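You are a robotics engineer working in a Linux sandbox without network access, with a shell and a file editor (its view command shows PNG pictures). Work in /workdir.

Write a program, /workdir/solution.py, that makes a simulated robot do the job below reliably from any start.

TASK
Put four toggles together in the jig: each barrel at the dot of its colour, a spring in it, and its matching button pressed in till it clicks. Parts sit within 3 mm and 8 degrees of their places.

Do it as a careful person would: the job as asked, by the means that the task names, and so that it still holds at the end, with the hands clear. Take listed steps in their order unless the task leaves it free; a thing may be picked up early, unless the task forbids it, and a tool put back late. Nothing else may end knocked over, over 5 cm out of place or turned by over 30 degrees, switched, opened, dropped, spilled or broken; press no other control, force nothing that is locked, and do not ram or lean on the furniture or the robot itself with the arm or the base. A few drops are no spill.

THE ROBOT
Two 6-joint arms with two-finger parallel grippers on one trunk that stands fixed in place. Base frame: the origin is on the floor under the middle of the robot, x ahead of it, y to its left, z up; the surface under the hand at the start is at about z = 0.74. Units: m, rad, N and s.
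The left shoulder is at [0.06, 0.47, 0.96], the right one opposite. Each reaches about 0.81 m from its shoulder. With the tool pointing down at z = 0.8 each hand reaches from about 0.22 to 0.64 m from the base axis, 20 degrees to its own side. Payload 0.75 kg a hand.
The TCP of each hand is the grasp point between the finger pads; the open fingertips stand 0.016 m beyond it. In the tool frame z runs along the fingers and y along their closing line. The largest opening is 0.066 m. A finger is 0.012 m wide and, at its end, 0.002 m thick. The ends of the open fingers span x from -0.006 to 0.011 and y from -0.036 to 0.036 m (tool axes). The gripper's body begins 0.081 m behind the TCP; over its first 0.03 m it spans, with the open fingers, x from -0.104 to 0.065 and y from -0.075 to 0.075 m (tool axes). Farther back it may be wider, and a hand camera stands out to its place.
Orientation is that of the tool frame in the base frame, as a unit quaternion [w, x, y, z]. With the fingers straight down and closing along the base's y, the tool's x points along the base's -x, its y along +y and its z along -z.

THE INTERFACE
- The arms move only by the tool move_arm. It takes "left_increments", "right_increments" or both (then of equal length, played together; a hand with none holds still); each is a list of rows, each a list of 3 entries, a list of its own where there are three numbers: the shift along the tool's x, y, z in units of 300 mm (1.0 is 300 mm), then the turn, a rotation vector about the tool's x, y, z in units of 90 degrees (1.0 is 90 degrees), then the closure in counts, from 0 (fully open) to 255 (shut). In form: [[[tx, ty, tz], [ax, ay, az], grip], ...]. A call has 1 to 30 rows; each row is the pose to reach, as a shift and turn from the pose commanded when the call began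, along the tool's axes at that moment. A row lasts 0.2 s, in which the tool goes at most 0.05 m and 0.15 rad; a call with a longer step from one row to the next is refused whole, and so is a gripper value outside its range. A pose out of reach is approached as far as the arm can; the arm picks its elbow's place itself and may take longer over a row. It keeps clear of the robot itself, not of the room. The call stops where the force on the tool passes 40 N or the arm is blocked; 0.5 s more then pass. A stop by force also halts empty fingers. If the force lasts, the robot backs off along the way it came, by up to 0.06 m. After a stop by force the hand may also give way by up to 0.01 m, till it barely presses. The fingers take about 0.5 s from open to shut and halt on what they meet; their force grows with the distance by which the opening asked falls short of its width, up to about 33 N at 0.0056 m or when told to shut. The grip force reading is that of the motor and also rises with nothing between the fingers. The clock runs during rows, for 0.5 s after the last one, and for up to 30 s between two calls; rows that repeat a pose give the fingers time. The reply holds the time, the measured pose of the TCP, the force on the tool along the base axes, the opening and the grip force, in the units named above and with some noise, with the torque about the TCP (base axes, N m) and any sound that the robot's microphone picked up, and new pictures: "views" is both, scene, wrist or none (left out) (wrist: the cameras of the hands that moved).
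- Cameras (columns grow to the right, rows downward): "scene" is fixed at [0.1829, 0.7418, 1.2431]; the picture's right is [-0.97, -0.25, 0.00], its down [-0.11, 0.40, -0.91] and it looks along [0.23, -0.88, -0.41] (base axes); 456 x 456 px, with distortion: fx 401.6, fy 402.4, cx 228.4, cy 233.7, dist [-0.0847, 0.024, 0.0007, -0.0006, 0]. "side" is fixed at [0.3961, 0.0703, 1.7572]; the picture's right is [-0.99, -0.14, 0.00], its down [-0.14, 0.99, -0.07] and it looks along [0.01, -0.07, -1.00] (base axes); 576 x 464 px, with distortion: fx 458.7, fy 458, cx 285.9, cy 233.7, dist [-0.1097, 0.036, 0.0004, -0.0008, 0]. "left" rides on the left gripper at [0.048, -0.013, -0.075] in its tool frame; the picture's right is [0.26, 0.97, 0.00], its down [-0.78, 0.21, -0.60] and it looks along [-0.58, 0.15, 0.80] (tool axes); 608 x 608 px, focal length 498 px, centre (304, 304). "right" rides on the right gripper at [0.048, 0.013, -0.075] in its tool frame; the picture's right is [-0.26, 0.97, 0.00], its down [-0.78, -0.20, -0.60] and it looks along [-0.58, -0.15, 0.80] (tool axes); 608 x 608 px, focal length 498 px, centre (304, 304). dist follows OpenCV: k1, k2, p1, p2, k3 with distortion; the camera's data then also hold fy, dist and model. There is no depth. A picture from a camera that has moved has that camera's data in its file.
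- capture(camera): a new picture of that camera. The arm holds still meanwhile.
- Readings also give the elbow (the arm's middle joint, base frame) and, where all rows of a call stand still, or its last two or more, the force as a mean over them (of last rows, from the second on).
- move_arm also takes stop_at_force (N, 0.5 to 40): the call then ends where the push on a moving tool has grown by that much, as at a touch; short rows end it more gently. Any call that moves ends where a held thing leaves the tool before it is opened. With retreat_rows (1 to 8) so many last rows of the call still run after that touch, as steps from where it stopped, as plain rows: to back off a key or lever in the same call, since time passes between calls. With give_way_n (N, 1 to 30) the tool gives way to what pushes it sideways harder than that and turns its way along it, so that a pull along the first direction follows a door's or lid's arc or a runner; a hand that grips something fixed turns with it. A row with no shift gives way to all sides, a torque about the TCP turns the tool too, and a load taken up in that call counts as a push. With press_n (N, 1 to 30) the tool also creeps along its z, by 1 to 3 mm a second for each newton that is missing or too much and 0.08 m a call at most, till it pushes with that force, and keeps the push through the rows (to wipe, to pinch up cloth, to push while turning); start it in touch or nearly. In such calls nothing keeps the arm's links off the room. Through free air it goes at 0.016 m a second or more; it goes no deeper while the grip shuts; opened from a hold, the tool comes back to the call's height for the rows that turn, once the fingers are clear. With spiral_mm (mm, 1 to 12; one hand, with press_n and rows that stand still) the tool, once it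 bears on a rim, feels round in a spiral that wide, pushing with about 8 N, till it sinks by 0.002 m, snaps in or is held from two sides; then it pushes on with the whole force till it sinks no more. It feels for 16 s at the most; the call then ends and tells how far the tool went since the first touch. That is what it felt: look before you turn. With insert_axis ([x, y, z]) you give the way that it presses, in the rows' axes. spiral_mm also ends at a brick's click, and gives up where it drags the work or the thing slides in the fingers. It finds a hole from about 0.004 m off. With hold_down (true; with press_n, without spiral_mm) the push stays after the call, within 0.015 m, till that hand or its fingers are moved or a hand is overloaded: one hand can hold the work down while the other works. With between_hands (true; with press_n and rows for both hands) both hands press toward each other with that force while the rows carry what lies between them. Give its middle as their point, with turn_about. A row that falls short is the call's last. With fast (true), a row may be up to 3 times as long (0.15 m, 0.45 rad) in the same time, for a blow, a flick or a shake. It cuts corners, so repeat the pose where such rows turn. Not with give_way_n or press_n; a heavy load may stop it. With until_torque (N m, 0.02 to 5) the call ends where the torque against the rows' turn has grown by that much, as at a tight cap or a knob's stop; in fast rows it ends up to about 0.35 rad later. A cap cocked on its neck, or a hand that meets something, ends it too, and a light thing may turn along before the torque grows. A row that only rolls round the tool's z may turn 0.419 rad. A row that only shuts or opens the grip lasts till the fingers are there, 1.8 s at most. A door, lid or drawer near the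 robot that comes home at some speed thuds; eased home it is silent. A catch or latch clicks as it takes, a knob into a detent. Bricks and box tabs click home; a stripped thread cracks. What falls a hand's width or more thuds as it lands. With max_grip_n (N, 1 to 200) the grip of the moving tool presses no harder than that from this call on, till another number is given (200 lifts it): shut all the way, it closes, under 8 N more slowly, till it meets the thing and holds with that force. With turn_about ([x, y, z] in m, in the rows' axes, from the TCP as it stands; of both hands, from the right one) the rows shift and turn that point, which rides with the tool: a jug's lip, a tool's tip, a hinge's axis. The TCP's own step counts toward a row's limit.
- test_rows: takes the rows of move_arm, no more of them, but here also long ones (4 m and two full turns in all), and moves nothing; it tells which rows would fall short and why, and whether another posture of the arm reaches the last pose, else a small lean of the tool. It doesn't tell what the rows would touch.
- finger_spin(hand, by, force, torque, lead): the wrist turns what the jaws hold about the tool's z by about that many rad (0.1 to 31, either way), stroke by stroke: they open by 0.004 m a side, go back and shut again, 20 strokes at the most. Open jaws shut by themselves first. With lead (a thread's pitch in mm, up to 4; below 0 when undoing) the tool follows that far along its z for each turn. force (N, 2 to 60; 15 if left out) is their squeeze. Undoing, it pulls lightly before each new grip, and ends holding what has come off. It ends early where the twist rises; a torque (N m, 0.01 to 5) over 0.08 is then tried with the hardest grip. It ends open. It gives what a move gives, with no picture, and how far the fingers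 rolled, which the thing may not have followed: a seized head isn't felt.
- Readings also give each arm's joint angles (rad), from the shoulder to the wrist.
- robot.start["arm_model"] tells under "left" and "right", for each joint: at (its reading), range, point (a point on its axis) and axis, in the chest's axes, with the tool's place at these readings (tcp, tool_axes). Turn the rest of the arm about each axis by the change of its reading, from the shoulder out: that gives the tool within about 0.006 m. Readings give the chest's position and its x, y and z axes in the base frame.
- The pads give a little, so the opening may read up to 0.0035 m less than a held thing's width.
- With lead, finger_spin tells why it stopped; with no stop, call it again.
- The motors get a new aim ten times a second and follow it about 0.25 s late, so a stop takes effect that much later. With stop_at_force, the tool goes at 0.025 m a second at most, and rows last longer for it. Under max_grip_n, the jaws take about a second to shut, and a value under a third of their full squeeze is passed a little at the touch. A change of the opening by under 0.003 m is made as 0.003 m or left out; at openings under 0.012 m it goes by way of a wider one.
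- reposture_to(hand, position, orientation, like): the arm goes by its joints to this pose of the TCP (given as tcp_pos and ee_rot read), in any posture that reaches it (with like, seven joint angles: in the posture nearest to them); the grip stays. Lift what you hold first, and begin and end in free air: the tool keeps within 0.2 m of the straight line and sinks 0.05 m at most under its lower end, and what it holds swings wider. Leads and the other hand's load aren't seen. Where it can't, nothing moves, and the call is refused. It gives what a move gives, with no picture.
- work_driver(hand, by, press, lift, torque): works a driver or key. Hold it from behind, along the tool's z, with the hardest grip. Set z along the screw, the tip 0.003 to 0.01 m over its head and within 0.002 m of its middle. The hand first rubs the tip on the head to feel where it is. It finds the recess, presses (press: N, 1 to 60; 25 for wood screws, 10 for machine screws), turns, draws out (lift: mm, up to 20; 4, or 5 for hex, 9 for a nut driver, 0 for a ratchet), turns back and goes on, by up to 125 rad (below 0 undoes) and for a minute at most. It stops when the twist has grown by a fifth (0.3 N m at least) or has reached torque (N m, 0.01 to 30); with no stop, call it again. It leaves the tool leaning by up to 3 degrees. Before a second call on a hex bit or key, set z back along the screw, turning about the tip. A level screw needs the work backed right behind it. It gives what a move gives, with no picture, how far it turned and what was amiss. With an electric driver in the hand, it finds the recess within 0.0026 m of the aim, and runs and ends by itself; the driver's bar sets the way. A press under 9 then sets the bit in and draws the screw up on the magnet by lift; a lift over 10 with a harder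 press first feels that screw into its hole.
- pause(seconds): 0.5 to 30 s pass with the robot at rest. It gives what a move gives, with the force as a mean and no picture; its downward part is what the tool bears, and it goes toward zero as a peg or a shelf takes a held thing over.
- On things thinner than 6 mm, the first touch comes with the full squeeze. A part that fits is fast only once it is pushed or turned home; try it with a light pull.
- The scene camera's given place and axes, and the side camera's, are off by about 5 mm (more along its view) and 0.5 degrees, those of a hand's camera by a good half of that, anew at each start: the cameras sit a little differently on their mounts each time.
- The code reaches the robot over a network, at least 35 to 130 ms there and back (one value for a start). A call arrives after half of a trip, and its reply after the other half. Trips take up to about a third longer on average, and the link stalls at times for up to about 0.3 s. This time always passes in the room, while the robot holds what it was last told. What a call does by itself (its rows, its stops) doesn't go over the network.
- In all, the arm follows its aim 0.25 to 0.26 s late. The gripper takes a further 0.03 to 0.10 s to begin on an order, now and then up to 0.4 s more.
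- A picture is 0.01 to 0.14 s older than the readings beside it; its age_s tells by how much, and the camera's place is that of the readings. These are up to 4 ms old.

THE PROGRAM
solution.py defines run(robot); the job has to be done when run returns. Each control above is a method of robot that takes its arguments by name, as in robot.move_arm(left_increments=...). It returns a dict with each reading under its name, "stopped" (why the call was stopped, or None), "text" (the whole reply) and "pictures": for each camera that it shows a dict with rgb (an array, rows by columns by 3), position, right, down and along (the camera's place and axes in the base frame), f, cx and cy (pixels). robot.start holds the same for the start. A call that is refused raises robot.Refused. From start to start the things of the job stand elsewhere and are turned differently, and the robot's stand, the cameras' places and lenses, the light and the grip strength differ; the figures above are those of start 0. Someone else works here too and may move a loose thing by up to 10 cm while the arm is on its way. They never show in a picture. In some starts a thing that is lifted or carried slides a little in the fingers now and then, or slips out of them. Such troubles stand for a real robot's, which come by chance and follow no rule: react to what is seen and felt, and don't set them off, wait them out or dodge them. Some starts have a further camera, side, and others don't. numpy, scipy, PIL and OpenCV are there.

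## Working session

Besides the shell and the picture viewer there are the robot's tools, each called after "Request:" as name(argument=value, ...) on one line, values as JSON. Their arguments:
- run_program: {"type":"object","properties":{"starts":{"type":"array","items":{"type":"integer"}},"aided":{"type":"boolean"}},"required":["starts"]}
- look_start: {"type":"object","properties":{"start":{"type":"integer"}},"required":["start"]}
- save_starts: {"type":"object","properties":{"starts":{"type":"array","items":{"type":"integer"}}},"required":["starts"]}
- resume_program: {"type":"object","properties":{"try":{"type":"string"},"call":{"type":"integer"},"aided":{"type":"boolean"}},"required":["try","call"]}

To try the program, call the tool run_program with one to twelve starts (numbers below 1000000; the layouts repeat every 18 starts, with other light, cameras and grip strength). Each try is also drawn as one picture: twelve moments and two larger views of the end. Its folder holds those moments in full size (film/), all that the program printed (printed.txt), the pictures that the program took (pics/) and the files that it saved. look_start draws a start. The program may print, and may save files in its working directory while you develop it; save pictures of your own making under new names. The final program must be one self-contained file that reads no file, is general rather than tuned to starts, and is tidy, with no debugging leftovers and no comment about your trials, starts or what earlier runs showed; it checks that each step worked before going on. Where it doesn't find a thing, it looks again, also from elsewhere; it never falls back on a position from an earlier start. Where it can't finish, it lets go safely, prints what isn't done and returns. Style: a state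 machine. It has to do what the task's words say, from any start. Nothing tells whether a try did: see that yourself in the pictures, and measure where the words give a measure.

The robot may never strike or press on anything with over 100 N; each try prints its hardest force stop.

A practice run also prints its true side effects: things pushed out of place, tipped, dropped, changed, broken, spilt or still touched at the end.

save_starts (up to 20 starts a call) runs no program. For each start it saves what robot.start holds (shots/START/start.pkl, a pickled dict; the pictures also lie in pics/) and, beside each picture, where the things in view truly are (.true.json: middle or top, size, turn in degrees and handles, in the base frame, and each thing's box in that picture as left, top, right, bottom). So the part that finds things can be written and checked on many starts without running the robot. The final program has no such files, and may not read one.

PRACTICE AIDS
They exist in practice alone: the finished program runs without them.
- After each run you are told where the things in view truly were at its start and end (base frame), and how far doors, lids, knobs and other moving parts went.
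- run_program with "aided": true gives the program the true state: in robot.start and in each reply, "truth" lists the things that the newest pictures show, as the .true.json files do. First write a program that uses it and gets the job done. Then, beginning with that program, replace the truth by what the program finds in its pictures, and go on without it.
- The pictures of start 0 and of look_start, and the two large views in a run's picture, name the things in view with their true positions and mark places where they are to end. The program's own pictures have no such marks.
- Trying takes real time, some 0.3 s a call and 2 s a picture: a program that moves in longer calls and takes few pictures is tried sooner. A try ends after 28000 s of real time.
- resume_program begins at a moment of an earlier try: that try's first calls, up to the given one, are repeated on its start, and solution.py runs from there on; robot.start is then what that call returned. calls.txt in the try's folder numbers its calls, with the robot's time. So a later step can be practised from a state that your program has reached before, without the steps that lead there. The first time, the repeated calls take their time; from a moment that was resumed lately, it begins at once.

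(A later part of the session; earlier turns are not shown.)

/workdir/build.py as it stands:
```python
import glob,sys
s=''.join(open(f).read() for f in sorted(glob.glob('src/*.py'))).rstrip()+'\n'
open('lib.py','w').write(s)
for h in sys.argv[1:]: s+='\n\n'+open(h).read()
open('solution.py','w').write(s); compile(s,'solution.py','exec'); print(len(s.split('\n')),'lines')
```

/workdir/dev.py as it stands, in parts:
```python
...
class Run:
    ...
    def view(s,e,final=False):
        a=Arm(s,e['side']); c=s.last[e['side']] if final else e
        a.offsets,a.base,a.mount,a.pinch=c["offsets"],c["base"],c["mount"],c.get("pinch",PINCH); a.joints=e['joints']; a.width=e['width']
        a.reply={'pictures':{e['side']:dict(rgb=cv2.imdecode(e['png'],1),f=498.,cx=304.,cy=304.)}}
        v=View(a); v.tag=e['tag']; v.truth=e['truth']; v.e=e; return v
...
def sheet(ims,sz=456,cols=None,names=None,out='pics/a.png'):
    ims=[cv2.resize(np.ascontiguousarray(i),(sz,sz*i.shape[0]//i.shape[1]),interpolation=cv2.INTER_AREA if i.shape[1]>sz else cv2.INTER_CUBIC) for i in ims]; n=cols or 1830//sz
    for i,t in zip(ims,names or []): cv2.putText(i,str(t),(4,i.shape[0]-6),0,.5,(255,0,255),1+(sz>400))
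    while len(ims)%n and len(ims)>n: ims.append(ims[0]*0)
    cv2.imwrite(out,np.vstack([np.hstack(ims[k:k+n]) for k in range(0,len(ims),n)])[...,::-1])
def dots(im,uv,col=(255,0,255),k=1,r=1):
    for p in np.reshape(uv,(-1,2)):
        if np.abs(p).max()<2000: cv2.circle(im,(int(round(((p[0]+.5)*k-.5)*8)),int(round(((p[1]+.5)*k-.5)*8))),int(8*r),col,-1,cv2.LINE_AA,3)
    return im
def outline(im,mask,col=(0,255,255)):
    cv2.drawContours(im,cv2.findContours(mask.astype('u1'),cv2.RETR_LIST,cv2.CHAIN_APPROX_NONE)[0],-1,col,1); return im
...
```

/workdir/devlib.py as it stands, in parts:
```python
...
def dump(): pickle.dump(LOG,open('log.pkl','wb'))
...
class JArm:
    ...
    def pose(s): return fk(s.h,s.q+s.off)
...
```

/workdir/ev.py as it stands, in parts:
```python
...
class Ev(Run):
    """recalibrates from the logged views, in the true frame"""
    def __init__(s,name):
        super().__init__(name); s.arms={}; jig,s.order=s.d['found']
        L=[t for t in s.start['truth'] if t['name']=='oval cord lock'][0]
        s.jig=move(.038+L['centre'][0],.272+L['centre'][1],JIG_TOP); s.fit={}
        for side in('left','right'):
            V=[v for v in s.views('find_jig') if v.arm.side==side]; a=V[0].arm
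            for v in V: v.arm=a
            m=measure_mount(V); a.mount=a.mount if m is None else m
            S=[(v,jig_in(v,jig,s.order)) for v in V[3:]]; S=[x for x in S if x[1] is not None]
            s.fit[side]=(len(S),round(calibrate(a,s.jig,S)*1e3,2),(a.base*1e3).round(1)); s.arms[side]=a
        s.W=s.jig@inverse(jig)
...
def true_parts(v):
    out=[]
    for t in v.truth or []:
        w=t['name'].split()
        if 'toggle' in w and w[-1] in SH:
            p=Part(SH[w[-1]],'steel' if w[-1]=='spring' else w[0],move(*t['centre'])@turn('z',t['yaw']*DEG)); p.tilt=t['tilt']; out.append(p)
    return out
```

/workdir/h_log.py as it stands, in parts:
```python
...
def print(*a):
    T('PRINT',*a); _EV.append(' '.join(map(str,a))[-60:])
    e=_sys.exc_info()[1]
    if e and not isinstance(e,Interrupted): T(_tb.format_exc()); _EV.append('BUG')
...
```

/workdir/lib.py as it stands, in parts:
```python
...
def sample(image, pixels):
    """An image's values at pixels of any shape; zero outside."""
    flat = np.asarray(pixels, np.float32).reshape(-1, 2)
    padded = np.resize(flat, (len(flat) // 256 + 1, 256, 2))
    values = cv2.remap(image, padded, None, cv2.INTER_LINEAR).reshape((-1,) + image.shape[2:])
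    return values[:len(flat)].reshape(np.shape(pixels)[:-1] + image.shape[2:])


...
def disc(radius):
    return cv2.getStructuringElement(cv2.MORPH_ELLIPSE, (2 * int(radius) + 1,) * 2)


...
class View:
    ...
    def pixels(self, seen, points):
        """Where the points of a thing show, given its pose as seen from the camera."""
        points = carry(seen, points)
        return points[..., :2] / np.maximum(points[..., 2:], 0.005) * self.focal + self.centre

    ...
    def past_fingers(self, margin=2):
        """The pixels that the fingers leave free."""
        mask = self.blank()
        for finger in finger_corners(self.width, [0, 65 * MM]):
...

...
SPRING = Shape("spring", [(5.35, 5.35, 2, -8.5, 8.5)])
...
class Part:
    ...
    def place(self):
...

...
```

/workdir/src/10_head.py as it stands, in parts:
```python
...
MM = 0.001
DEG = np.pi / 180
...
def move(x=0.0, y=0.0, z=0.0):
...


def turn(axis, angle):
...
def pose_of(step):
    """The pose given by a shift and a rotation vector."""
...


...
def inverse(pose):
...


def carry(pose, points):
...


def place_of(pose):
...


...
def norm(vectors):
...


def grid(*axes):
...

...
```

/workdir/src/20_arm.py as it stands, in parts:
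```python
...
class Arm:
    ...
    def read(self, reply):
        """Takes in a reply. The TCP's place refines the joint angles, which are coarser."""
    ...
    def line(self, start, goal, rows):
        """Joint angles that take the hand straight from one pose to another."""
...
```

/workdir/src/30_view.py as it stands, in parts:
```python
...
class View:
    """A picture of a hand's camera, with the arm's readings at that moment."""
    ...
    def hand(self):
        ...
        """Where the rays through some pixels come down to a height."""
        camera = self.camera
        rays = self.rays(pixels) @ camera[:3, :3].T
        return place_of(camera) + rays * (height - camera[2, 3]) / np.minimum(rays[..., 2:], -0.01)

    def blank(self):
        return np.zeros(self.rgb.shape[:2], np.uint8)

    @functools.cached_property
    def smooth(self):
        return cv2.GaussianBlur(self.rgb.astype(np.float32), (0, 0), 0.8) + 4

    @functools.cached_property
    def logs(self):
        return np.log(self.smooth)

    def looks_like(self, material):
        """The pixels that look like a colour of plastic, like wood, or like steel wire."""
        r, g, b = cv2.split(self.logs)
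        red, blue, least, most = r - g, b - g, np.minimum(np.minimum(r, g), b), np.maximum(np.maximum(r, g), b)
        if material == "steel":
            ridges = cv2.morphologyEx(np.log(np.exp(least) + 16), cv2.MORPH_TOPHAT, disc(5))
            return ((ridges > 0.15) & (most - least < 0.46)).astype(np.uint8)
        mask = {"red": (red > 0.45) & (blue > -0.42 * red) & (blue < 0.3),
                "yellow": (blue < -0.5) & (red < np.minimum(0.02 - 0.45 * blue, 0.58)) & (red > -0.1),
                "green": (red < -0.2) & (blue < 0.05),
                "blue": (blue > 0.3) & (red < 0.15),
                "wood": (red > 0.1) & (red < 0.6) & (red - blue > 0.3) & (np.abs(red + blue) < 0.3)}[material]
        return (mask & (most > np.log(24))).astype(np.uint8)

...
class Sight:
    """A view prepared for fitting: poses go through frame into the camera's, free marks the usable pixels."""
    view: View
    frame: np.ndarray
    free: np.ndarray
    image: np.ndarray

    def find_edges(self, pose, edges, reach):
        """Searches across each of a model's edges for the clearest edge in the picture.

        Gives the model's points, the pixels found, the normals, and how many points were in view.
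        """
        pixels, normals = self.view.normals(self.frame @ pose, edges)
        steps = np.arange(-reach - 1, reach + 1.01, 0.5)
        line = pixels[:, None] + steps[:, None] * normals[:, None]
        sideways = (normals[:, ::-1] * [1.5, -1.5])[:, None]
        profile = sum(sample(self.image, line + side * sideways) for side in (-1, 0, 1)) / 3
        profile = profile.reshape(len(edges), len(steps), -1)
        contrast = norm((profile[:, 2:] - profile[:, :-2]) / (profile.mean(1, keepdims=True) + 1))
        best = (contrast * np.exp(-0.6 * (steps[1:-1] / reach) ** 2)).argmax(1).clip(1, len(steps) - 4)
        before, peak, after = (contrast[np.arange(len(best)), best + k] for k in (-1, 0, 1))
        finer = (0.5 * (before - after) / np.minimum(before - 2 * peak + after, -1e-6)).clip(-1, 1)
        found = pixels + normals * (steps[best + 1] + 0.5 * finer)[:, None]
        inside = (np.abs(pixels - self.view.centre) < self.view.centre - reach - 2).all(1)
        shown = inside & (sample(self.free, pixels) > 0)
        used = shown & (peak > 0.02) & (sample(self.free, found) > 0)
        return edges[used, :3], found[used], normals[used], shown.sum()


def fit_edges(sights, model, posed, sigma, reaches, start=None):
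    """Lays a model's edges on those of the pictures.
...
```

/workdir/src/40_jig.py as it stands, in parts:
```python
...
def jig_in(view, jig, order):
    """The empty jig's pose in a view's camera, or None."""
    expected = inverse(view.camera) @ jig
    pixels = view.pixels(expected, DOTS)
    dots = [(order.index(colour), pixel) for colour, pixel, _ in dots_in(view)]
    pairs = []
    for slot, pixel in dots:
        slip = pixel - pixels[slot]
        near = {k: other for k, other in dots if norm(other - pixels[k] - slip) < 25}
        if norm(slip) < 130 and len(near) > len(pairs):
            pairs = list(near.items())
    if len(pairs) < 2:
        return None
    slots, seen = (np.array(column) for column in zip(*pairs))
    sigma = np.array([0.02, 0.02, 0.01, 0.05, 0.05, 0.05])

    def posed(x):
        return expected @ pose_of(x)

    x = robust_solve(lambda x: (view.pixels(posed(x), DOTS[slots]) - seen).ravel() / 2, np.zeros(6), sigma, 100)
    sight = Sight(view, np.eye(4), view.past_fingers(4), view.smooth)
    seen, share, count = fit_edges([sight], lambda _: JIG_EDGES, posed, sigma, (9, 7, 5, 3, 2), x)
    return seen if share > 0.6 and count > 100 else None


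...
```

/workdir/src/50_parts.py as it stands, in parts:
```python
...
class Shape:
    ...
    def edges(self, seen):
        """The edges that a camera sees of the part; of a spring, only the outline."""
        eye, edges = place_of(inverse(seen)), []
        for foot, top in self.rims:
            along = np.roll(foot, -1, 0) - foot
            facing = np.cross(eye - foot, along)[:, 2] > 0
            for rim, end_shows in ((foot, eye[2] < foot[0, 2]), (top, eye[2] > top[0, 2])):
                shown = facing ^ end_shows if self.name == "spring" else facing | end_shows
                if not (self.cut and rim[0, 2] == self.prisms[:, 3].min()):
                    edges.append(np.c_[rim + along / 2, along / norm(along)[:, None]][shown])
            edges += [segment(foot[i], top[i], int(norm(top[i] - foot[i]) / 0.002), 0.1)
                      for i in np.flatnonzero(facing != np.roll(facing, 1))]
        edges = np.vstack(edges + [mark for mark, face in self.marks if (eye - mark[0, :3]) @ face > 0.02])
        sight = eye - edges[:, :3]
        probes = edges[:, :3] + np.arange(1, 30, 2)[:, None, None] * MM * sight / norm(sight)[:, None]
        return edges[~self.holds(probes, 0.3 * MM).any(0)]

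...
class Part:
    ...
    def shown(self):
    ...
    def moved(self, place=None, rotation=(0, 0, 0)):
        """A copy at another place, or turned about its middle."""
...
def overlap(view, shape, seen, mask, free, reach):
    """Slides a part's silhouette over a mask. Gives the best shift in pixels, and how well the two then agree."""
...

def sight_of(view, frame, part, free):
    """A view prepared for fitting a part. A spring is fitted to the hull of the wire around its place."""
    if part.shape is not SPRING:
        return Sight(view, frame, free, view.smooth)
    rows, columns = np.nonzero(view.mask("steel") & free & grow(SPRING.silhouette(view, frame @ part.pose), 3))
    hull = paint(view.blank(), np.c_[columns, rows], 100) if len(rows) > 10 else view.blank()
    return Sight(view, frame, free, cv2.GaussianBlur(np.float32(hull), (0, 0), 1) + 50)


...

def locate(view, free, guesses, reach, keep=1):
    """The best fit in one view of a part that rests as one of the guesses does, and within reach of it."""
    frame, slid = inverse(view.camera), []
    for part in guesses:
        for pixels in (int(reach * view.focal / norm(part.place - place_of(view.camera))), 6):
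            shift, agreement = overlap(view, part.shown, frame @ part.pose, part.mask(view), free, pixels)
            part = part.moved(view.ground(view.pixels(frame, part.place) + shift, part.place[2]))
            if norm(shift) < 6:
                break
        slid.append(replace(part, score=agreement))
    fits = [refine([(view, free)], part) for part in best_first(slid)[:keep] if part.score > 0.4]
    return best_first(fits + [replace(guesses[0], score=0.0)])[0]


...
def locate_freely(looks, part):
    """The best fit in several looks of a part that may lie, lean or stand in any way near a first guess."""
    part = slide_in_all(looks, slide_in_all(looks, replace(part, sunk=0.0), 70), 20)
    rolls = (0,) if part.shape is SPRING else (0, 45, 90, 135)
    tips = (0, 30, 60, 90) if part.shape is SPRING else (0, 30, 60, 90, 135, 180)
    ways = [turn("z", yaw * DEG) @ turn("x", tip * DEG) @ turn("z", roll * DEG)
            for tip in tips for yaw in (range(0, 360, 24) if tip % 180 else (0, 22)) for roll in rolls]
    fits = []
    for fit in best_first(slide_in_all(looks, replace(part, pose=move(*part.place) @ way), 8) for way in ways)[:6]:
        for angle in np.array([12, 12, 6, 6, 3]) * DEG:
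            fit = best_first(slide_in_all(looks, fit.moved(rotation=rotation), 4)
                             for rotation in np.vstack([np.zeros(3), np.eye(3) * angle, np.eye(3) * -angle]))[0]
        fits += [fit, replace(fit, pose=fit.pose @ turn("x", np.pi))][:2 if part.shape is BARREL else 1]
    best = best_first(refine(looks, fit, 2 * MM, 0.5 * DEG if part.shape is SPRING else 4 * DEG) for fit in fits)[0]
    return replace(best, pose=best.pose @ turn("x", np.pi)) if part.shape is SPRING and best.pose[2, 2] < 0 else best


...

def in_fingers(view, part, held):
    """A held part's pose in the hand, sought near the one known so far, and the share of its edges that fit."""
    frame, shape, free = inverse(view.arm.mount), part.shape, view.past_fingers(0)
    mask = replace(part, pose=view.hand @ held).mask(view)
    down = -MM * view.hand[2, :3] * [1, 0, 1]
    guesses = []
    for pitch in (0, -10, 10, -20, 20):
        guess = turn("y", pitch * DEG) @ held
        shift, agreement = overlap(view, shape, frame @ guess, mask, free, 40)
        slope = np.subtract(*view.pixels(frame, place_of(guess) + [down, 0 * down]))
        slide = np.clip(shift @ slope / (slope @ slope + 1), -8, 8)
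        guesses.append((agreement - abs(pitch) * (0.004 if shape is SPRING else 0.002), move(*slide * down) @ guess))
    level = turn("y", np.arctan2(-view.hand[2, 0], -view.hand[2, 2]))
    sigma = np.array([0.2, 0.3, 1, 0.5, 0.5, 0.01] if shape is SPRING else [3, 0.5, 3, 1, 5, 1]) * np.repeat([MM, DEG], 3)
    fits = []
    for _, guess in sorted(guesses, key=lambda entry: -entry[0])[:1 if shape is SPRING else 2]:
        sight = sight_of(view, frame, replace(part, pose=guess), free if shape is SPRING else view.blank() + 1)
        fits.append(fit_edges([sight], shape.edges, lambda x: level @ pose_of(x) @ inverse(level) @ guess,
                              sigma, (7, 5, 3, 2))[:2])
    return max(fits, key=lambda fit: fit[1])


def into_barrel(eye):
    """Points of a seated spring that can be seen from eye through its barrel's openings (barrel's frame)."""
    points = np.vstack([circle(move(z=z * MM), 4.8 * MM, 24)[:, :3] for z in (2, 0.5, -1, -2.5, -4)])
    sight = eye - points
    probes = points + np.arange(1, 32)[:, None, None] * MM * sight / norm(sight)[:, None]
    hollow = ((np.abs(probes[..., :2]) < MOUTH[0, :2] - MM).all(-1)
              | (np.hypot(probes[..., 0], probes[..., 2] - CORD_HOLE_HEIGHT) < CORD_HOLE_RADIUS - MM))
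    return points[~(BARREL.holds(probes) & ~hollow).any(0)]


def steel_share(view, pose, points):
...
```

```bash
cd /workdir; grep -v -e lower -e " call " -e settle runs/011_start0/trace.txt | cut -c1-170 | sed -n '5,7p;12,22p;44,95p'
```

```text
    calibrate right n11 0.48 off [ 2.1  0.2 -0.2 -0.4 -2.3  2. ] base [-12.2 -25.9   1.1]
    calibrate left n7 0.45 off [-0.8  0.2 -0.1  2.3 -1.6 -2. ] base [0.  1.3 2.8]
    calibrate right n11 0.48 off [ 0.4  0.2 -0.2 -0.4 -2.3  2. ] base [ 0.  -1.3  1.1]
    locate red barrel [510.7 196.6 757.5] y-98 t0 k0 s0.94 | err[0.7 0.3 0.5] dy-0 tt0
    in_fingers d [-0.1  0.1 -0.3  0.4 -0.   0.1] s0.84 w24.8 | err[ 0.3  0.4 -0.4] dy0 tt1
    in_fingers d [ 0.  -0.  -0.1  0.1 -0.1 -0.1] s0.76 w24.8 | err[ 0.5  0.4 -0.4] dy-0 tt0
    locate red barrel [543.9  69.2 765. ] y90 t0 k10 s0.92 | err[-0.4 -0.2 -0. ] dy-0 tt0
== yellow barrel slot 1 left cost 1.2 yaw 21>0 tilt 35>35 w26 
    locate yellow barrel [404.6 172.5 756.9] y-69 t0 k0 s0.00 | err[-74.5  39.3  -0.1] dy1 tt0
    take_stock yba [479 131] 1.22; gba [325  15] 1.12; ybu [ 465 -167] 1.08; bba [315 -31] 1.05; ssp [392  23] 1.00; ssp [377 -47] 0.96; ssp [400  58] 0.96; gbu [ 421 -14
== yellow barrel slot 1 left cost 1.2 yaw 19>0 tilt 35>35 w26 
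    locate yellow barrel [479.4 134.1 756.9] y-69 t0 k0 s0.97 | err[ 0.3  0.9 -0.1] dy1 tt0
    locate yellow barrel [479.3 134.5 757.1] y-70 t0 k0 s0.93 | err[0.2 1.3 0.1] dy-0 tt0
    in_fingers d [ 0.1  0.1 -0.5  0.1 -0.3  0.2] s0.86 w24.8 | err[0.1 0.5 0. ] dy-0 tt1
    in_fingers d [-0.1 -0.1 -0.1 -0.6  0.3 -0.4] s0.84 w24.8 | err[0.1 0.  0.5] dy-0 tt1
    in_fingers d [ 0.   0.  -0.  -0.1 -0.   0.1] s0.85 w24.8 | err[ 0.3 -0.6  0.1] dy0 tt0
    locate blue barrel [545.7 -87.8 765.1] y91 t0 k10 s0.91 | err[ 1.  -0.2  0.1] dy0 tt0
== spring slot 0 left cost 0.4 yaw -75>-75 tilt 20>20 w11 
    locate spring [392.6  23.7 753.5] y-75 t0 k2 s0.80 | err[-0.7  0.7  0.5] dy0 tt0
    locate spring [392.6  24.5 753.5] y-75 t0 k2 s0.78 | err[-0.8  1.4  0.5] dy0 tt0
    in_fingers d [-1.1  0.2 -2.7  0.  -0.3 -0. ] s0.30 w9.5 | err[-0.4  1.1  2.4] dy0 tt0
    locate red barrel [543.6  69.5 764.9] y90 t0 k10 s0.91 | err[-0.6  0.1 -0.1] dy-0 tt0
    in_fingers d [-1.1 -0.2 -2.8  0.1 -0.1 -0.1] s0.50 w9.5 | err[-0.5  1.2  2.1] dy0 tt0
    in_fingers d [ 0.6  0.1  1.3 -0.2 -9.7  0.1] s0.60 w9.5 | err[-0.2  1.   0.4] dy0 tt1
    in_fingers d [-0.1  0.2  0.  -0.3 -0.4  0.1] s0.54 w9.7 | err[0.7 0.9 0.3] dy0 tt9
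== spring slot 0 left cost 0.5 yaw -105>-75 tilt 20>20 w11 
    locate spring [341.3  59.1 748.4] y-105 t0 k0 s0.76 | err[0.  0.2 0.4] dy0 tt0
    locate spring [341.5  59.1 748.3] y-105 t0 k0 s0.69 | err[0.2 0.2 0.3] dy0 tt0
    in_fingers d [ 0.   0.6  0.3 -0.5 -0.3  0.2] s0.44 w9.7 | err[ 1.3 -0.5 -0.7] dy0 tt1
    locate red barrel [544.4  69.  764.8] y90 t0 k10 s0.93 | err[ 0.2 -0.4 -0.2] dy-1 tt0
    in_fingers d [-0.  -0.2  0.  -0.1 -0.1  0. ] s0.40 w9.7 | err[ 0.5 -1.1 -0.7] dy0 tt1
    locate red barrel [543.9  68.9 764.9] y91 t0 k10 s0.92 | err[ 0.7 -0.5 -0.1] dy1 tt0
    steel_share 0.475 n36
== spring slot 1 left cost 0.7 yaw -90>-74 tilt 30>30 w11 
    locate spring [376.7 -45.3 753.5] y-90 t0 k2 s0.73 | err[-0.8  1.7  0.5] dy0 tt0
    locate spring [376.5 -44.4 753.5] y-90 t0 k2 s0.69 | err[-1.1  2.6  0.5] dy0 tt0
    in_fingers d [-1.1  0.3 -1.7 -0.4 -0.   0.2] s0.67 w9.7 | err[-0.3  2.   2.5] dy0 tt2
    locate yellow barrel [543.9  17.  764.9] y90 t0 k10 s0.91 | err[-0.5  0.6 -0.1] dy-0 tt0
    in_fingers d [ 0.1 -0.2 -0.   0.1  0.3 -0. ] s0.60 w9.7 | err[-0.9  1.7  2. ] dy0 tt2
    locate yellow barrel [544.   17.1 764.9] y91 t0 k10 s0.92 | err[-0.4  0.8 -0.1] dy1 tt0
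    steel_share 0.504 n11
== spring slot 2 right cost 0.5 yaw 60>60 tilt 25>25 w11 
    locate spring [399.1  58.2 753.5] y60 t0 k2 s0.79 | err[-0.2 -0.9  0.5] dy0 tt0
    locate spring [398.2  57.4 753.5] y60 t0 k2 s0.71 | err[-1.1 -1.7  0.5] dy0 tt0
    in_fingers d [  0.1   0.2   0.4   0.2 -10.5  -0.1] s0.49 w9.7 | err[-0.   0.5  0.2] dy0 tt1
    locate green barrel [545. -35. 765.] y90 t0 k10 s0.91 | err[ 0.5 -0.4  0. ] dy-0 tt0
    in_fingers d [-0.2 -0.  -0.9  0.3 -0.  -0.1] s0.39 w9.7 | err[-0.  -0.6  0.3] dy0 tt10
== spring slot 2 right cost 0.6 yaw 45>60 tilt 25>25 w11 
    locate spring [339.5  58.3 748.5] y45 t0 k0 s0.70 | err[ 0.2 -0.5  0.5] dy0 tt0
    take_stock ybu [ 465 -167] 1.05; ssp [384 -12] 0.97; ssp [333  57] 0.97?; gbu [ 421 -146] 0.93; bbu [ 444 -210] 0.90; rbu [ 400 -189] 0.87
== spring slot 2 right cost 0.6 yaw 15>60 tilt 25>25 w11 
    locate spring [384.  -12.7 753.5] y15 t0 k2 s0.79 | err[-0.4 -0.7  0.5] dy0 tt0
    locate spring [383.9 -13.  753.4] y15 t0 k2 s0.82 | err[-0.6 -1.   0.4] dy0 tt0
    in_fingers d [ -0.3   0.1  -0.4   0.2 -10.5  -0.1] s0.44 w9.6 | err[ 0.5  0.3 -0.4] dy0 tt0
    locate green barrel [544.9 -35.3 765. ] y90 t0 k10 s0.90 | err[ 0.3 -0.7 -0. ] dy-0 tt0
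    in_fingers d [-0.2 -0.3 -0.4  0.5 -0.5 -0.1] s0.47 w9.6 | err[ 0.1 -0.1  0.4] dy0 tt10
== spring slot 2 right cost 0.7 yaw 105>60 tilt 25>25 w11 
    locate spring [316.8  -1.1 748.4] y105 t0 k0 s0.74 | err[ 0.4 -0.9  0.4] dy0 tt0
    locate spring [316.9  -1.8 748.4] y105 t0 k0 s0.71 | err[ 0.5 -1.6  0.4] dy0 tt0
    in_fingers d [  0.1   0.1   0.3   0.3 -10.2  -0.2] s0.52 w9.7 | err[-0.   0.2  0.3] dy0 tt0
    locate green barrel [544.8 -35.1 765. ] y90 t0 k10 s0.91 | err[ 0.3 -0.5 -0. ] dy-0 tt0
    in_fingers d [-0.3 -0.2 -0.5  0.3 -0.6 -0.1] s0.35 w9.7 | err[ 0.2 -0.   0.8] dy0 tt10
== spring slot 2 right cost 0.7 yaw 105>60 tilt 25>25 w11 
    locate spring [318.1  -0.4 748.4] y105 t0 k0 s0.77 | err[-0.4 -1.2  0.4] dy0 tt0
    locate spring [318.2  -0.1 748.2] y105 t0 k0 s0.73 | err[-0.3 -0.9  0.2] dy0 tt0
    in_fingers d [-0.  -0.6  0.2  0.5 -0.3 -0.2] s0.26 w9.7 | err[0.5 0.3 0. ] dy0 tt2
```

```bash
cd /workdir && sed -i "s/s.views('find_jig')/s.views('find_jig','calibrate')/" ev.py && cat > t30.py <<'E'
from ev import *
ims=[];names=[]
for n,k in (('011_start0',5),('011_start8',3),('010_start7',2)):
    r=Ev(n); V=[v for v in r.seen('grasp','carry','insert') if v.tag.startswith('sp')]
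    for v in [V[i] for i in np.linspace(0,len(V)-1,k).astype(int)]:
        P=[p for p in true_parts(v) if p.shape is SPRING]; p=min(P,key=lambda p:norm(p.place-place_of(v.hand)))
        seen=inverse(v.camera)@p.pose; c=v.pixels(seen,np.zeros(3)).round().astype(int)
        crop=lambda im:cv2.resize(cv2.getRectSubPix(im,(120,120),(float(c[0]),float(c[1]))),(360,360),interpolation=cv2.INTER_CUBIC)
        ims.append(crop(v.rgb)); names.append(v.tag+' t%d'%p.tilt)
sheet(ims,360,names=names)
E
python3 t30.py
```

```text
(no output)
```

View /workdir/pics/a.png

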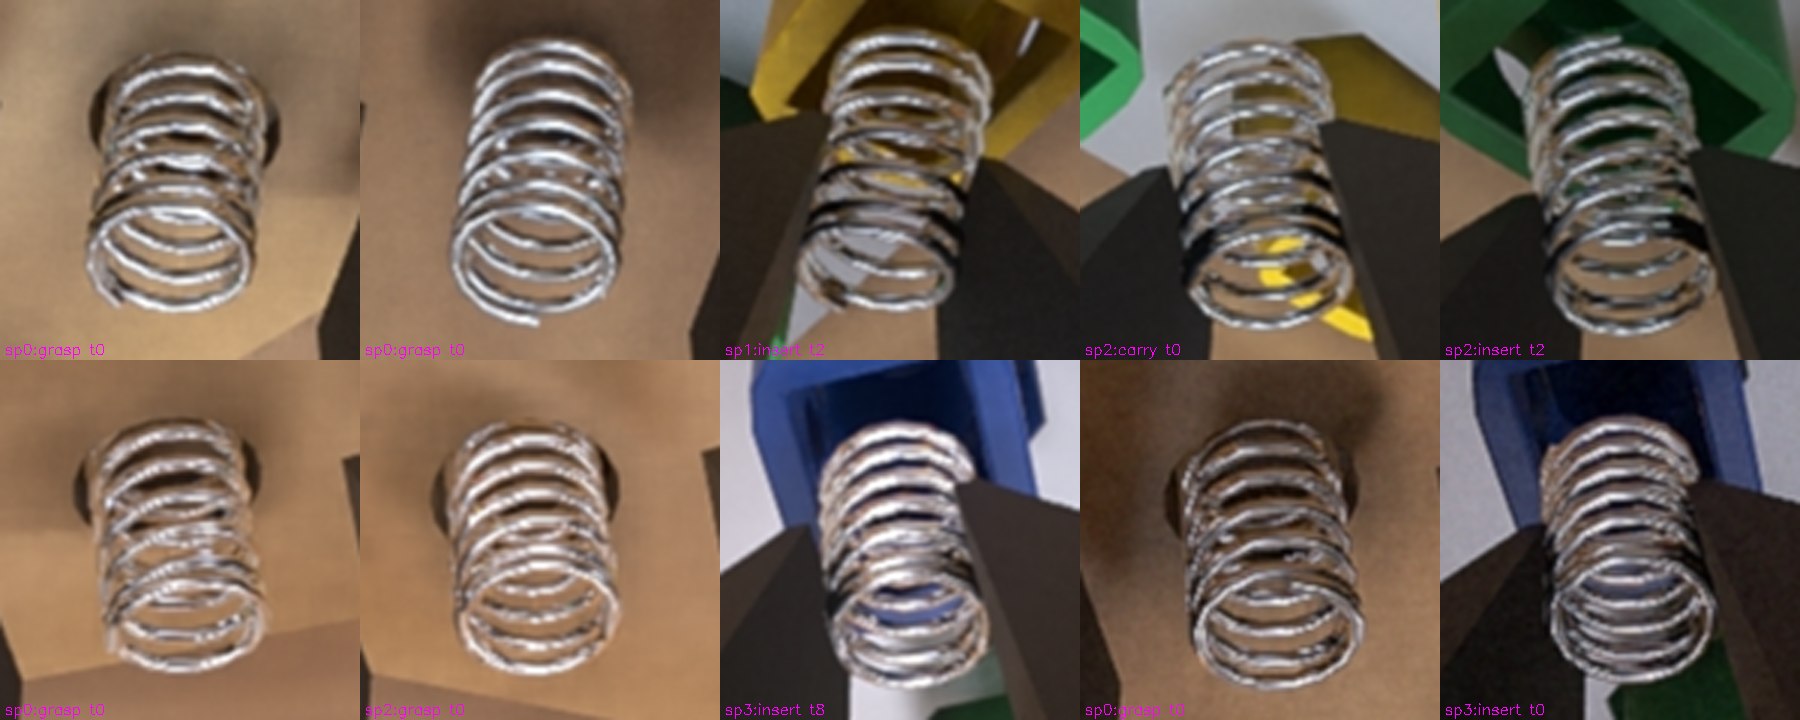

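```bash
cd /workdir && cat > t31.py <<'E'
from ev import *
D=[]
for n in ('011_start0','011_start8','010_start7','009_start7'):
    r=Ev(n)
    for v in r.seen('reach','grasp','carry','insert'):
        if not v.tag.startswith('sp'): continue
        P=[p for p in true_parts(v) if p.shape is SPRING]
        if not P: continue
        p=min(P,key=lambda p:norm(p.place-place_of(v.hand)))
        if norm(p.place-place_of(v.hand))>.07: continue
        if p.place[2]<.7545: p.pose[2,3]=.7535 if p.place[2]>.751 else .7485
        D.append(dict(n=n,tag=v.tag,rgb=v.rgb,camera=v.camera,hand=v.hand,mount=v.arm.mount,pose=p.pose,tilt=p.tilt,free=v.past_fingers(0),held=v.e['held']))
pickle.dump(D,open('springs.pkl','wb')); print(len(D),collections.Counter(d['tag'][4:] for d in D))
E
python3 t31.py; cat > t32.py <<'E'
from dev import *
from scipy.optimize import minimize
D=[d for d in pickle.load(open('springs.pkl','rb')) if 'grasp' in d['tag']]
def ridge(rgb):
    g=cv2.GaussianBlur(rgb.astype('f4').min(2),(0,0),.8); L=np.log(g+16)
    return cv2.GaussianBlur(cv2.morphologyEx(L,cv2.MORPH_TOPHAT,disc(4)).clip(0,.6),(0,0),1)
def pix(seen,P): P=carry(seen,P); return P[...,:2]/P[...,2:]*498+303.5
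# unroll: mean ridge on the cylinder (angle, z) in the true frame, aligned per view by side silhouettes unknown -> show a few
ims=[]
for d in D[::3][:10]:
    a,z=np.meshgrid(np.arange(0,360,1.)*DEG,np.arange(11,-11,-.08)*MM)
    P=np.stack([4.85*MM*np.cos(a),4.85*MM*np.sin(a),z],-1); seen=inverse(d['camera'])@d['pose']
    im=sample(d['rgb'],pix(seen,P.reshape(-1,3)).reshape(P.shape[:2]+(2,))).copy()
    eye=place_of(inverse(seen)); front=(np.cos(a)*eye[0]+np.sin(a)*eye[1])>0
    im[~front]=(im[~front]*.6).astype('u1'); im[int(2.5/.08)]=im[int(19.5/.08)]=(255,0,0); ims.append(im)
sheet(ims,360)
E
python3 t32.py
```

```text
83 Counter({'reach': 28, 'insert': 20, 'grasp': 19, 'carry': 16})
```

View /workdir/pics/a.png

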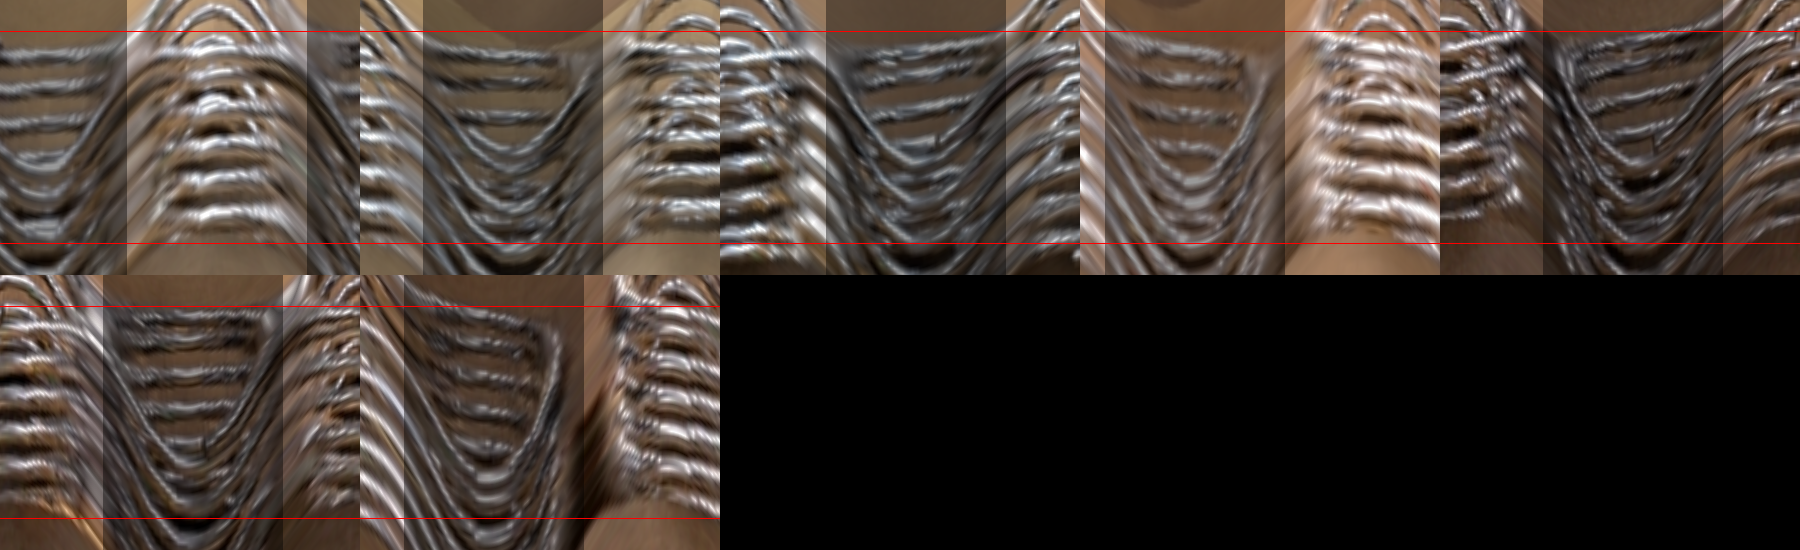

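```bash
cd /workdir && cat > t33.py <<'E'
from dev import *
from scipy.optimize import minimize
D=[d for d in pickle.load(open('springs.pkl','rb')) if 'grasp' in d['tag'] or 'insert' in d['tag'] and d['tilt']<2]
def ridge(rgb):
    g=cv2.GaussianBlur(rgb.astype('f4').min(2),(0,0),.8); L=np.log(g+16)
    t=cv2.morphologyEx(L,cv2.MORPH_TOPHAT,disc(4)).clip(0,.5)
    return cv2.GaussianBlur(t,(0,0),1)-cv2.GaussianBlur(t,(0,0),5)*.7
def pix(seen,P): P=carry(seen,P); return P[...,:2]/P[...,2:]*498+303.5
def helix(g,hand):
    R,N,h,ne,pe=g; t=np.linspace(-N/2,N/2,300); z=np.interp(t,[-N/2,-N/2+ne,N/2-ne,N/2],[-h,-h+ne*pe,h-ne*pe,h])
    return np.c_[R*np.cos(2*np.pi*t),hand*R*np.sin(2*np.pi*t),z]*MM
for d in D: d['r']=ridge(d['rgb']); d['seen']=inverse(d['camera'])@d['pose']
S=grid(np.arange(-7,8),np.arange(-9,10))
def align(d,H):
    best=[]
    for ph in range(0,360,15):
        p=pix(d['seen']@turn('z',ph*DEG),H); s=sample(d['r'],p[None,::2]+S[:,None]).mean(1); best.append((s.max(),ph,S[s.argmax()]))
    s,ph,sh=max(best,key=lambda b:b[0])
    o=minimize(lambda x:-sample(d['r'],pix(d['seen']@move(z=0)@turn('z',x[0]*DEG*10),H)+x[1:]).mean(),[ph/10,*sh],method='Nelder-Mead',options=dict(xatol=.05,fatol=1e-5,initial_simplex=np.array([ph/10,*sh])+np.vstack([np.zeros(3),np.eye(3)])))
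    d['x']=o.x; return -o.fun
for hand in(1,-1):
  for N in (6,7,8):
    g=np.array([4.8,N,8,1,1.2]); print(hand,N,round(np.mean([align(d,helix(g,hand)) for d in D]),4))
for N in (7,8):
  g=np.array([4.8,N,8,1,1.2]); hand=1
  for it in range(4):
    H=helix(g,hand); s=np.mean([align(d,H) for d in D])
    f=lambda g:-np.mean([sample(d['r'],pix(d['seen']@turn('z',d['x'][0]*DEG*10),helix(g,hand))+d['x'][1:]).mean() for d in D])*(g[1]/7)**.5
    g=minimize(f,g,method='Nelder-Mead',options=dict(xatol=.01,fatol=1e-5)).x
  print(s,g); print([(int(d['x'][0]*10)%360,*d['x'][1:].round().astype(int).tolist()) for d in D])
ims=[]
for d in D[::3][:10]:
    p=pix(d['seen']@turn('z',d['x'][0]*DEG*10),helix(g,1))+d['x'][1:]; c=p.mean(0).round().astype(int)-60
    ims.append(dots(cv2.resize(d['rgb'][c[1]:c[1]+120,c[0]:c[0]+120],(360,360),interpolation=2),p-c,(255,0,0),3))
sheet(ims,360)
E
python3 t33.py
```

```text
1 6 0.1295
1 7 0.1461
1 8 0.1175
-1 6 0.1249
-1 7 0.1399
-1 8 0.1148
0.1607045839572775 [4.9545 6.9943 8.1024 1.0844 1.1746]
[(205, 0, -1), (177, 0, 1), (136, 1, -1), (178, 1, -1), (102, 0, 1), (182, -2, -3), (175, -3, -3), (198, -5, 3), (186, -3, -2), (191, 1, -2), (231, -2, 0), (179, -2, 4), (211, 2, 2), (217, -3, 0), (168, -2, 1), (178, 3, 2), (172, 3, 1), (155, 2, -2), (203, -1, 0), (177, 2, 1), (207, -1, 2), (208, -1, 2), (186, 1, 4), (191, 1, 4), (221, 0, 1), (193, 2, 4), (228, -3, 3), (237, -4, 3), (217, -3, 2)]
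0.12683100818560042 [ 4.8639  8.694   7.0743  0.8474 -0.8907]
[(216, 1, 3), (348, 0, 0), (0, 1, 0), (18, 1, -1), (338, 0, 2), (56, -2, -3), (39, -2, -2), (20, -5, 3), (32, -3, -2), (71, 1, -1), (35, -2, -1), (58, -1, 5), (4, 1, 1), (87, -3, 0), (85, -2, 1), (83, 3, 3), (79, 3, 3), (79, 3, 0), (86, -1, 0), (121, 2, 2), (43, -1, 2), (104, -1, 2), (24, 1, 4), (120, 1, 5), (47, 1, 1), (87, 1, 5), (92, -2, 3), (42, -3, 2), (25, -4, 1)]
```

View /workdir/pics/a.png

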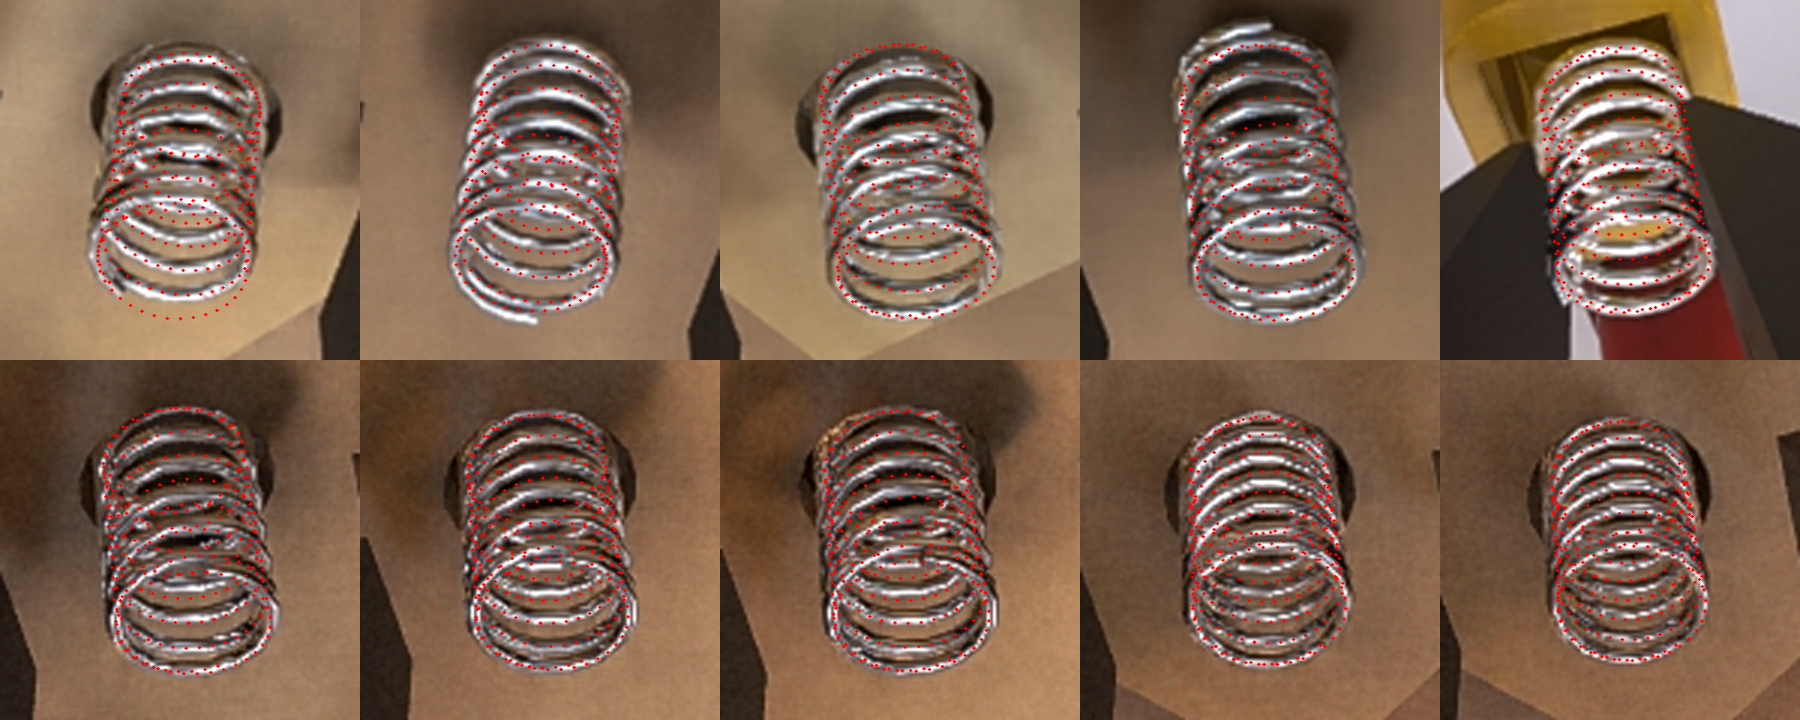

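```bash
cd /workdir && python3 - <<'E'
def sub(f,a,b,n=1):
    s=open(f).read(); assert a in s,(f,a); open(f,'w').write(s.replace(a,b) if n==0 else s.replace(a,b,n))
def cut(f,a,b,new):
    s=open(f).read(); i=s.index(a); j=s.index(b,i); open(f,'w').write(s[:i]+new+s[j:])
V='src/30_view.py'
sub(V,'''    def looks_like(self''','''    @functools.cached_property
    def ridges(self):
        """How much each pixel looks like the middle of a thin bright wire."""
        lines = cv2.morphologyEx(np.log(self.smooth.min(2) + 12), cv2.MORPH_TOPHAT, disc(4)).clip(0, 0.5)
        return cv2.GaussianBlur(lines, (0, 0), 1) - 0.7 * cv2.GaussianBlur(lines, (0, 0), 5)

    def looks_like(self''')
sub(V,'''    """A view prepared for fitting: poses go through frame into the camera's, free marks the usable pixels."""
    view: View
    frame: np.ndarray
    free: np.ndarray
    image: np.ndarray
''','''    """A view prepared for fitting: poses go through frame into the camera's, free marks the usable pixels."""
    view: View
    frame: np.ndarray
    free: np.ndarray
    wire: bool = False  # whether thin wires are sought, and not edges
''')
cut(V,"        profile = sum(sample(self.image","        best = (contrast",'''        image = self.view.ridges if self.wire else self.view.smooth
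        profile = sum(sample(image, line + side * sideways) for side in (-1, 0, 1)) / 3
        if self.wire:
            contrast = profile[:, 1:-1]
        else:
            contrast = norm((profile[:, 2:] - profile[:, :-2]) / (profile.mean(1, keepdims=True) + 1))
''')
sub(V,"(peak > 0.02)","(peak > (0.04 if self.wire else 0.02))")
s=open('src/40_jig.py').read().replace(', view.smooth)',')'); open('src/40_jig.py','w').write(s)
P='src/50_parts.py'
sub(P,'''"""The edges that a camera sees of the part; of a spring, only the outline."""''','''"""The edges that a camera sees of the part."""''')
sub(P,'''                shown = facing ^ end_shows if self.name == "spring" else facing | end_shows
''','')
sub(P,"[:, None]][shown])","[:, None]][facing | end_shows])")
cut(P,"def sight_of(","def locate(",'''def coil():
    """Points along a spring's wire, each followed by its direction. The end turns lie closer than the others."""
    turns = np.linspace(-3.5, 3.5, 141)
    z = np.interp(turns, [-3.5, -2.42, 2.42, 3.5], [-8.1, -6.83, 6.83, 8.1])
    points = np.c_[4.95 * np.cos(2 * np.pi * turns), 4.95 * np.sin(2 * np.pi * turns), z] * MM
    along = np.gradient(points, axis=0)
    return np.c_[points, along / norm(along)[:, None]]


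COIL = coil()
PHASES = turn("z", np.arange(0, 360, 24) * DEG)


def wind(sights, poses, sunk=0.0, handicaps=0.0):
    """Of a spring's poses, the one whose coil lies best on the wire in the pictures; and that coil."""
    wire = COIL[COIL[:, 2] > sunk - SPRING.half[2]]
    points = carry(PHASES, wire[:, :3]).reshape(-1, 3)
    light = sum(sample(sight.view.ridges * sight.free, sight.view.pixels(sight.frame @ poses, points)) for sight in sights)
    light = light.reshape(len(poses), len(PHASES), -1).mean(2) / len(sights) - np.reshape(handicaps, (-1, 1))
    pose, phase = np.unravel_index(light.argmax(), light.shape)
    return poses[pose], np.c_[carry(PHASES[phase], wire[:, :3]), carry(PHASES[phase], wire[:, 3:])]


def refine(looks, part, rise=0.15 * MM, lean=0.1 * DEG):
    """Fits a part's edges in some looks (views with their free pixels). Its height and lean give as much as told."""
    sights = [Sight(view, inverse(view.camera), free, part.shape is SPRING) for view, free in looks]
    model, reaches, yaw, pose = part.shown.edges, (5, 4, 3, 2), 10 * DEG, part.pose
    if part.shape is SPRING:
        if norm(place_of(sights[0].frame @ pose)) > 0.2:
            return part
        pose, wire = wind(sights, move(*grid(*[np.arange(-3.5, 3.6, 0.5) * MM] * 2).T) @ pose, part.sunk)
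        model, reaches, yaw = lambda _: wire, (2, 2), 1e-4 if part.upright else 4 * DEG
    spot, way = move(*place_of(pose)), move(*-place_of(pose)) @ pose
    pose, share, _ = fit_edges(sights, model, lambda x: spot @ pose_of(x) @ way,
                               [5 * MM, 5 * MM, rise, lean, lean, yaw], reaches)
    agreement = np.mean([overlap(sight.view, part.shown, sight.frame @ pose, part.mask(sight.view), sight.free, 1)[1]
                         for sight in sights])
    return replace(part, pose=pose, score=(agreement + 2 * share) / 2.7 if part.shape is SPRING
                   else agreement * (0.6 + 0.4 * share))


''')
cut(P,"def in_fingers(","def into_barrel(",'''def in_fingers(view, part, held):
    """A held part's pose in the hand, sought near the one known so far, and the share of its edges that fit.

    Between the fingers it can slide down, and swing about their closing line.
    """
    frame, shape, free = inverse(view.arm.mount), part.shape, view.past_fingers(0)
    down = -MM * view.hand[2, :3] * [1, 0, 1]
    level = turn("y", np.arctan2(-view.hand[2, 0], -view.hand[2, 2]))

    def fit(sight, model, guess, sigma, reaches):
        return fit_edges([sight], model, lambda x: level @ pose_of(x) @ inverse(level) @ guess,
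                         np.multiply(sigma, np.repeat([MM, DEG], 3)), reaches)[:2]

    if shape is SPRING:
        pitch, slide, aside = grid(range(-24, 25, 4), np.arange(-2, 6, 0.5), (-0.4, 0, 0.4)).T
        guesses = move(*np.outer(down, slide)) @ move(y=aside * MM) @ turn("y", pitch * DEG) @ held
        sight = Sight(view, frame, view.blank() + 1, wire=True)
        guess, wire = wind([sight], guesses, handicaps=0.001 * np.abs(pitch).clip(0, 12) + 0.003 * np.abs(slide))
        return fit(sight, lambda _: wire, guess, [0.15, 0.3, 0.3, 0.3, 0.3, 0.01], (2, 2))
    mask, guesses = replace(part, pose=view.hand @ held).mask(view), []
    for pitch in (0, -10, 10, -20, 20):
        guess = turn("y", pitch * DEG) @ held
        shift, agreement = overlap(view, shape, frame @ guess, mask, free, 40)
        slope = np.subtract(*view.pixels(frame, place_of(guess) + [down, 0 * down]))
        slide = np.clip(shift @ slope / (slope @ slope + 1), -8, 8)
        guesses.append((agreement - abs(pitch) * 0.002, move(*slide * down) @ guess))
    guesses.sort(key=lambda entry: -entry[0])
    return max((fit(Sight(view, frame, view.blank() + 1), shape.edges, guess, [3, 0.5, 3, 1, 5, 1], (7, 5, 3, 2))
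                for _, guess in guesses[:2]), key=lambda entry: entry[1])


''')
sub(P,"2 * MM, 0.5 * DEG if part.shape is SPRING else 4 * DEG)","2 * MM, 4 * DEG)")
E
python3 build.py h_log.py; cat > t34.py <<'E'
from dev import *
import time
np.set_printoptions(precision=1)
D=pickle.load(open('springs.pkl','rb')); rng=np.random.default_rng(0)
class A: pass
def mk(d):
    a=A(); a.side='left'; a.reply={'pictures':{'left':dict(rgb=d['rgb'],f=498.,cx=304.,cy=304.)}}; a.joints=0; a.width=.0247 if d['tag'][4:] in('reach','grasp') else .0097
    a.hand_at=lambda q:d['hand']; a.mount=d['mount']; return View(a)
R=collections.defaultdict(list); t0=time.time()
for d in D:
    v=mk(d); st=d['tag'][4:]
    if st in('reach','grasp'):
        p=Part(SPRING,'steel',move(*rng.normal(0,2*MM,2))@d['pose'],2*MM if d['pose'][2,3]>.751 else 0)
        f=locate(v,d['free'],[p],8*MM); R[st].append(np.r_[(f.place-place_of(d['pose']))*1e3,f.score*100])
        q=refine([(v,d['free'])],p.moved(p.place+[.02,.015,0])); R['false'].append([q.score*100])
    else:
        if d['tilt']>2: held=d['held']
        else: held=inverse(v.hand)@d['pose']
        h,s=in_fingers(v,Part(SPRING,'steel',d['pose']),move(z=rng.normal(0,MM))@held); P=v.hand@h
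        t=np.arccos(abs(P[2,2]))/DEG
        R['held'].append(np.r_[(place_of(P)-place_of(d['pose']))*1e3,s*100,t-d['tilt']])
        if d['tilt']>2 or abs(t-d['tilt'])>3: print(d['n'],d['tag'],d['tilt'],round(t,1),R['held'][-1])
for k,x in R.items(): print(k,len(x),'mean',np.mean(x,0),'sd',np.std(x,0),'min',np.min(x,0),'max',np.max(x,0))
print(time.time()-t0)
E
python3 t34.py
```

```text
1742 lines
011_start8 sp0:carry 4 0.8 [-1.3 -1.8  1.2 46.8 -3.2]
011_start8 sp0:insert 3 0.6 [-1.1 -1.7  1.2 46.1 -2.4]
011_start8 sp2:insert 11 7.9 [-0.3 -0.5  0.1 39.7 -3.1]
011_start8 sp2:insert 8 8.1 [ 0.1 -0.5  1.8 52.5  0.1]
011_start8 sp2:insert 7 0.3 [-0.1 -0.1 -0.6 36.9 -6.7]
011_start8 sp3:insert 8 8.2 [-0.2  0.2  1.8 56.7  0.2]
reach 28 mean [-0.  -0.1 -0.  81.9] sd [0.3 0.5 0.  3.5] min [-0.7 -1.1 -0.1 76.1] max [ 0.5  1.1  0.1 89.9]
false 47 mean [2.] sd [3.6] min [0.] max [12.2]
grasp 19 mean [ 0.1 -0.2  0.  82.6] sd [0.5 0.6 0.1 3.7] min [-0.6 -1.1 -0.1 76.4] max [ 1.1  1.1  0.1 90.7]
held 36 mean [-0.1 -0.   0.7 50.6 -0.8] sd [0.4 0.5 0.7 8.2 1.5] min [-1.3 -1.8 -0.6 36.9 -6.7] max [ 0.7  0.8  2.6 68.1  1.9]
7.968872547149658
```

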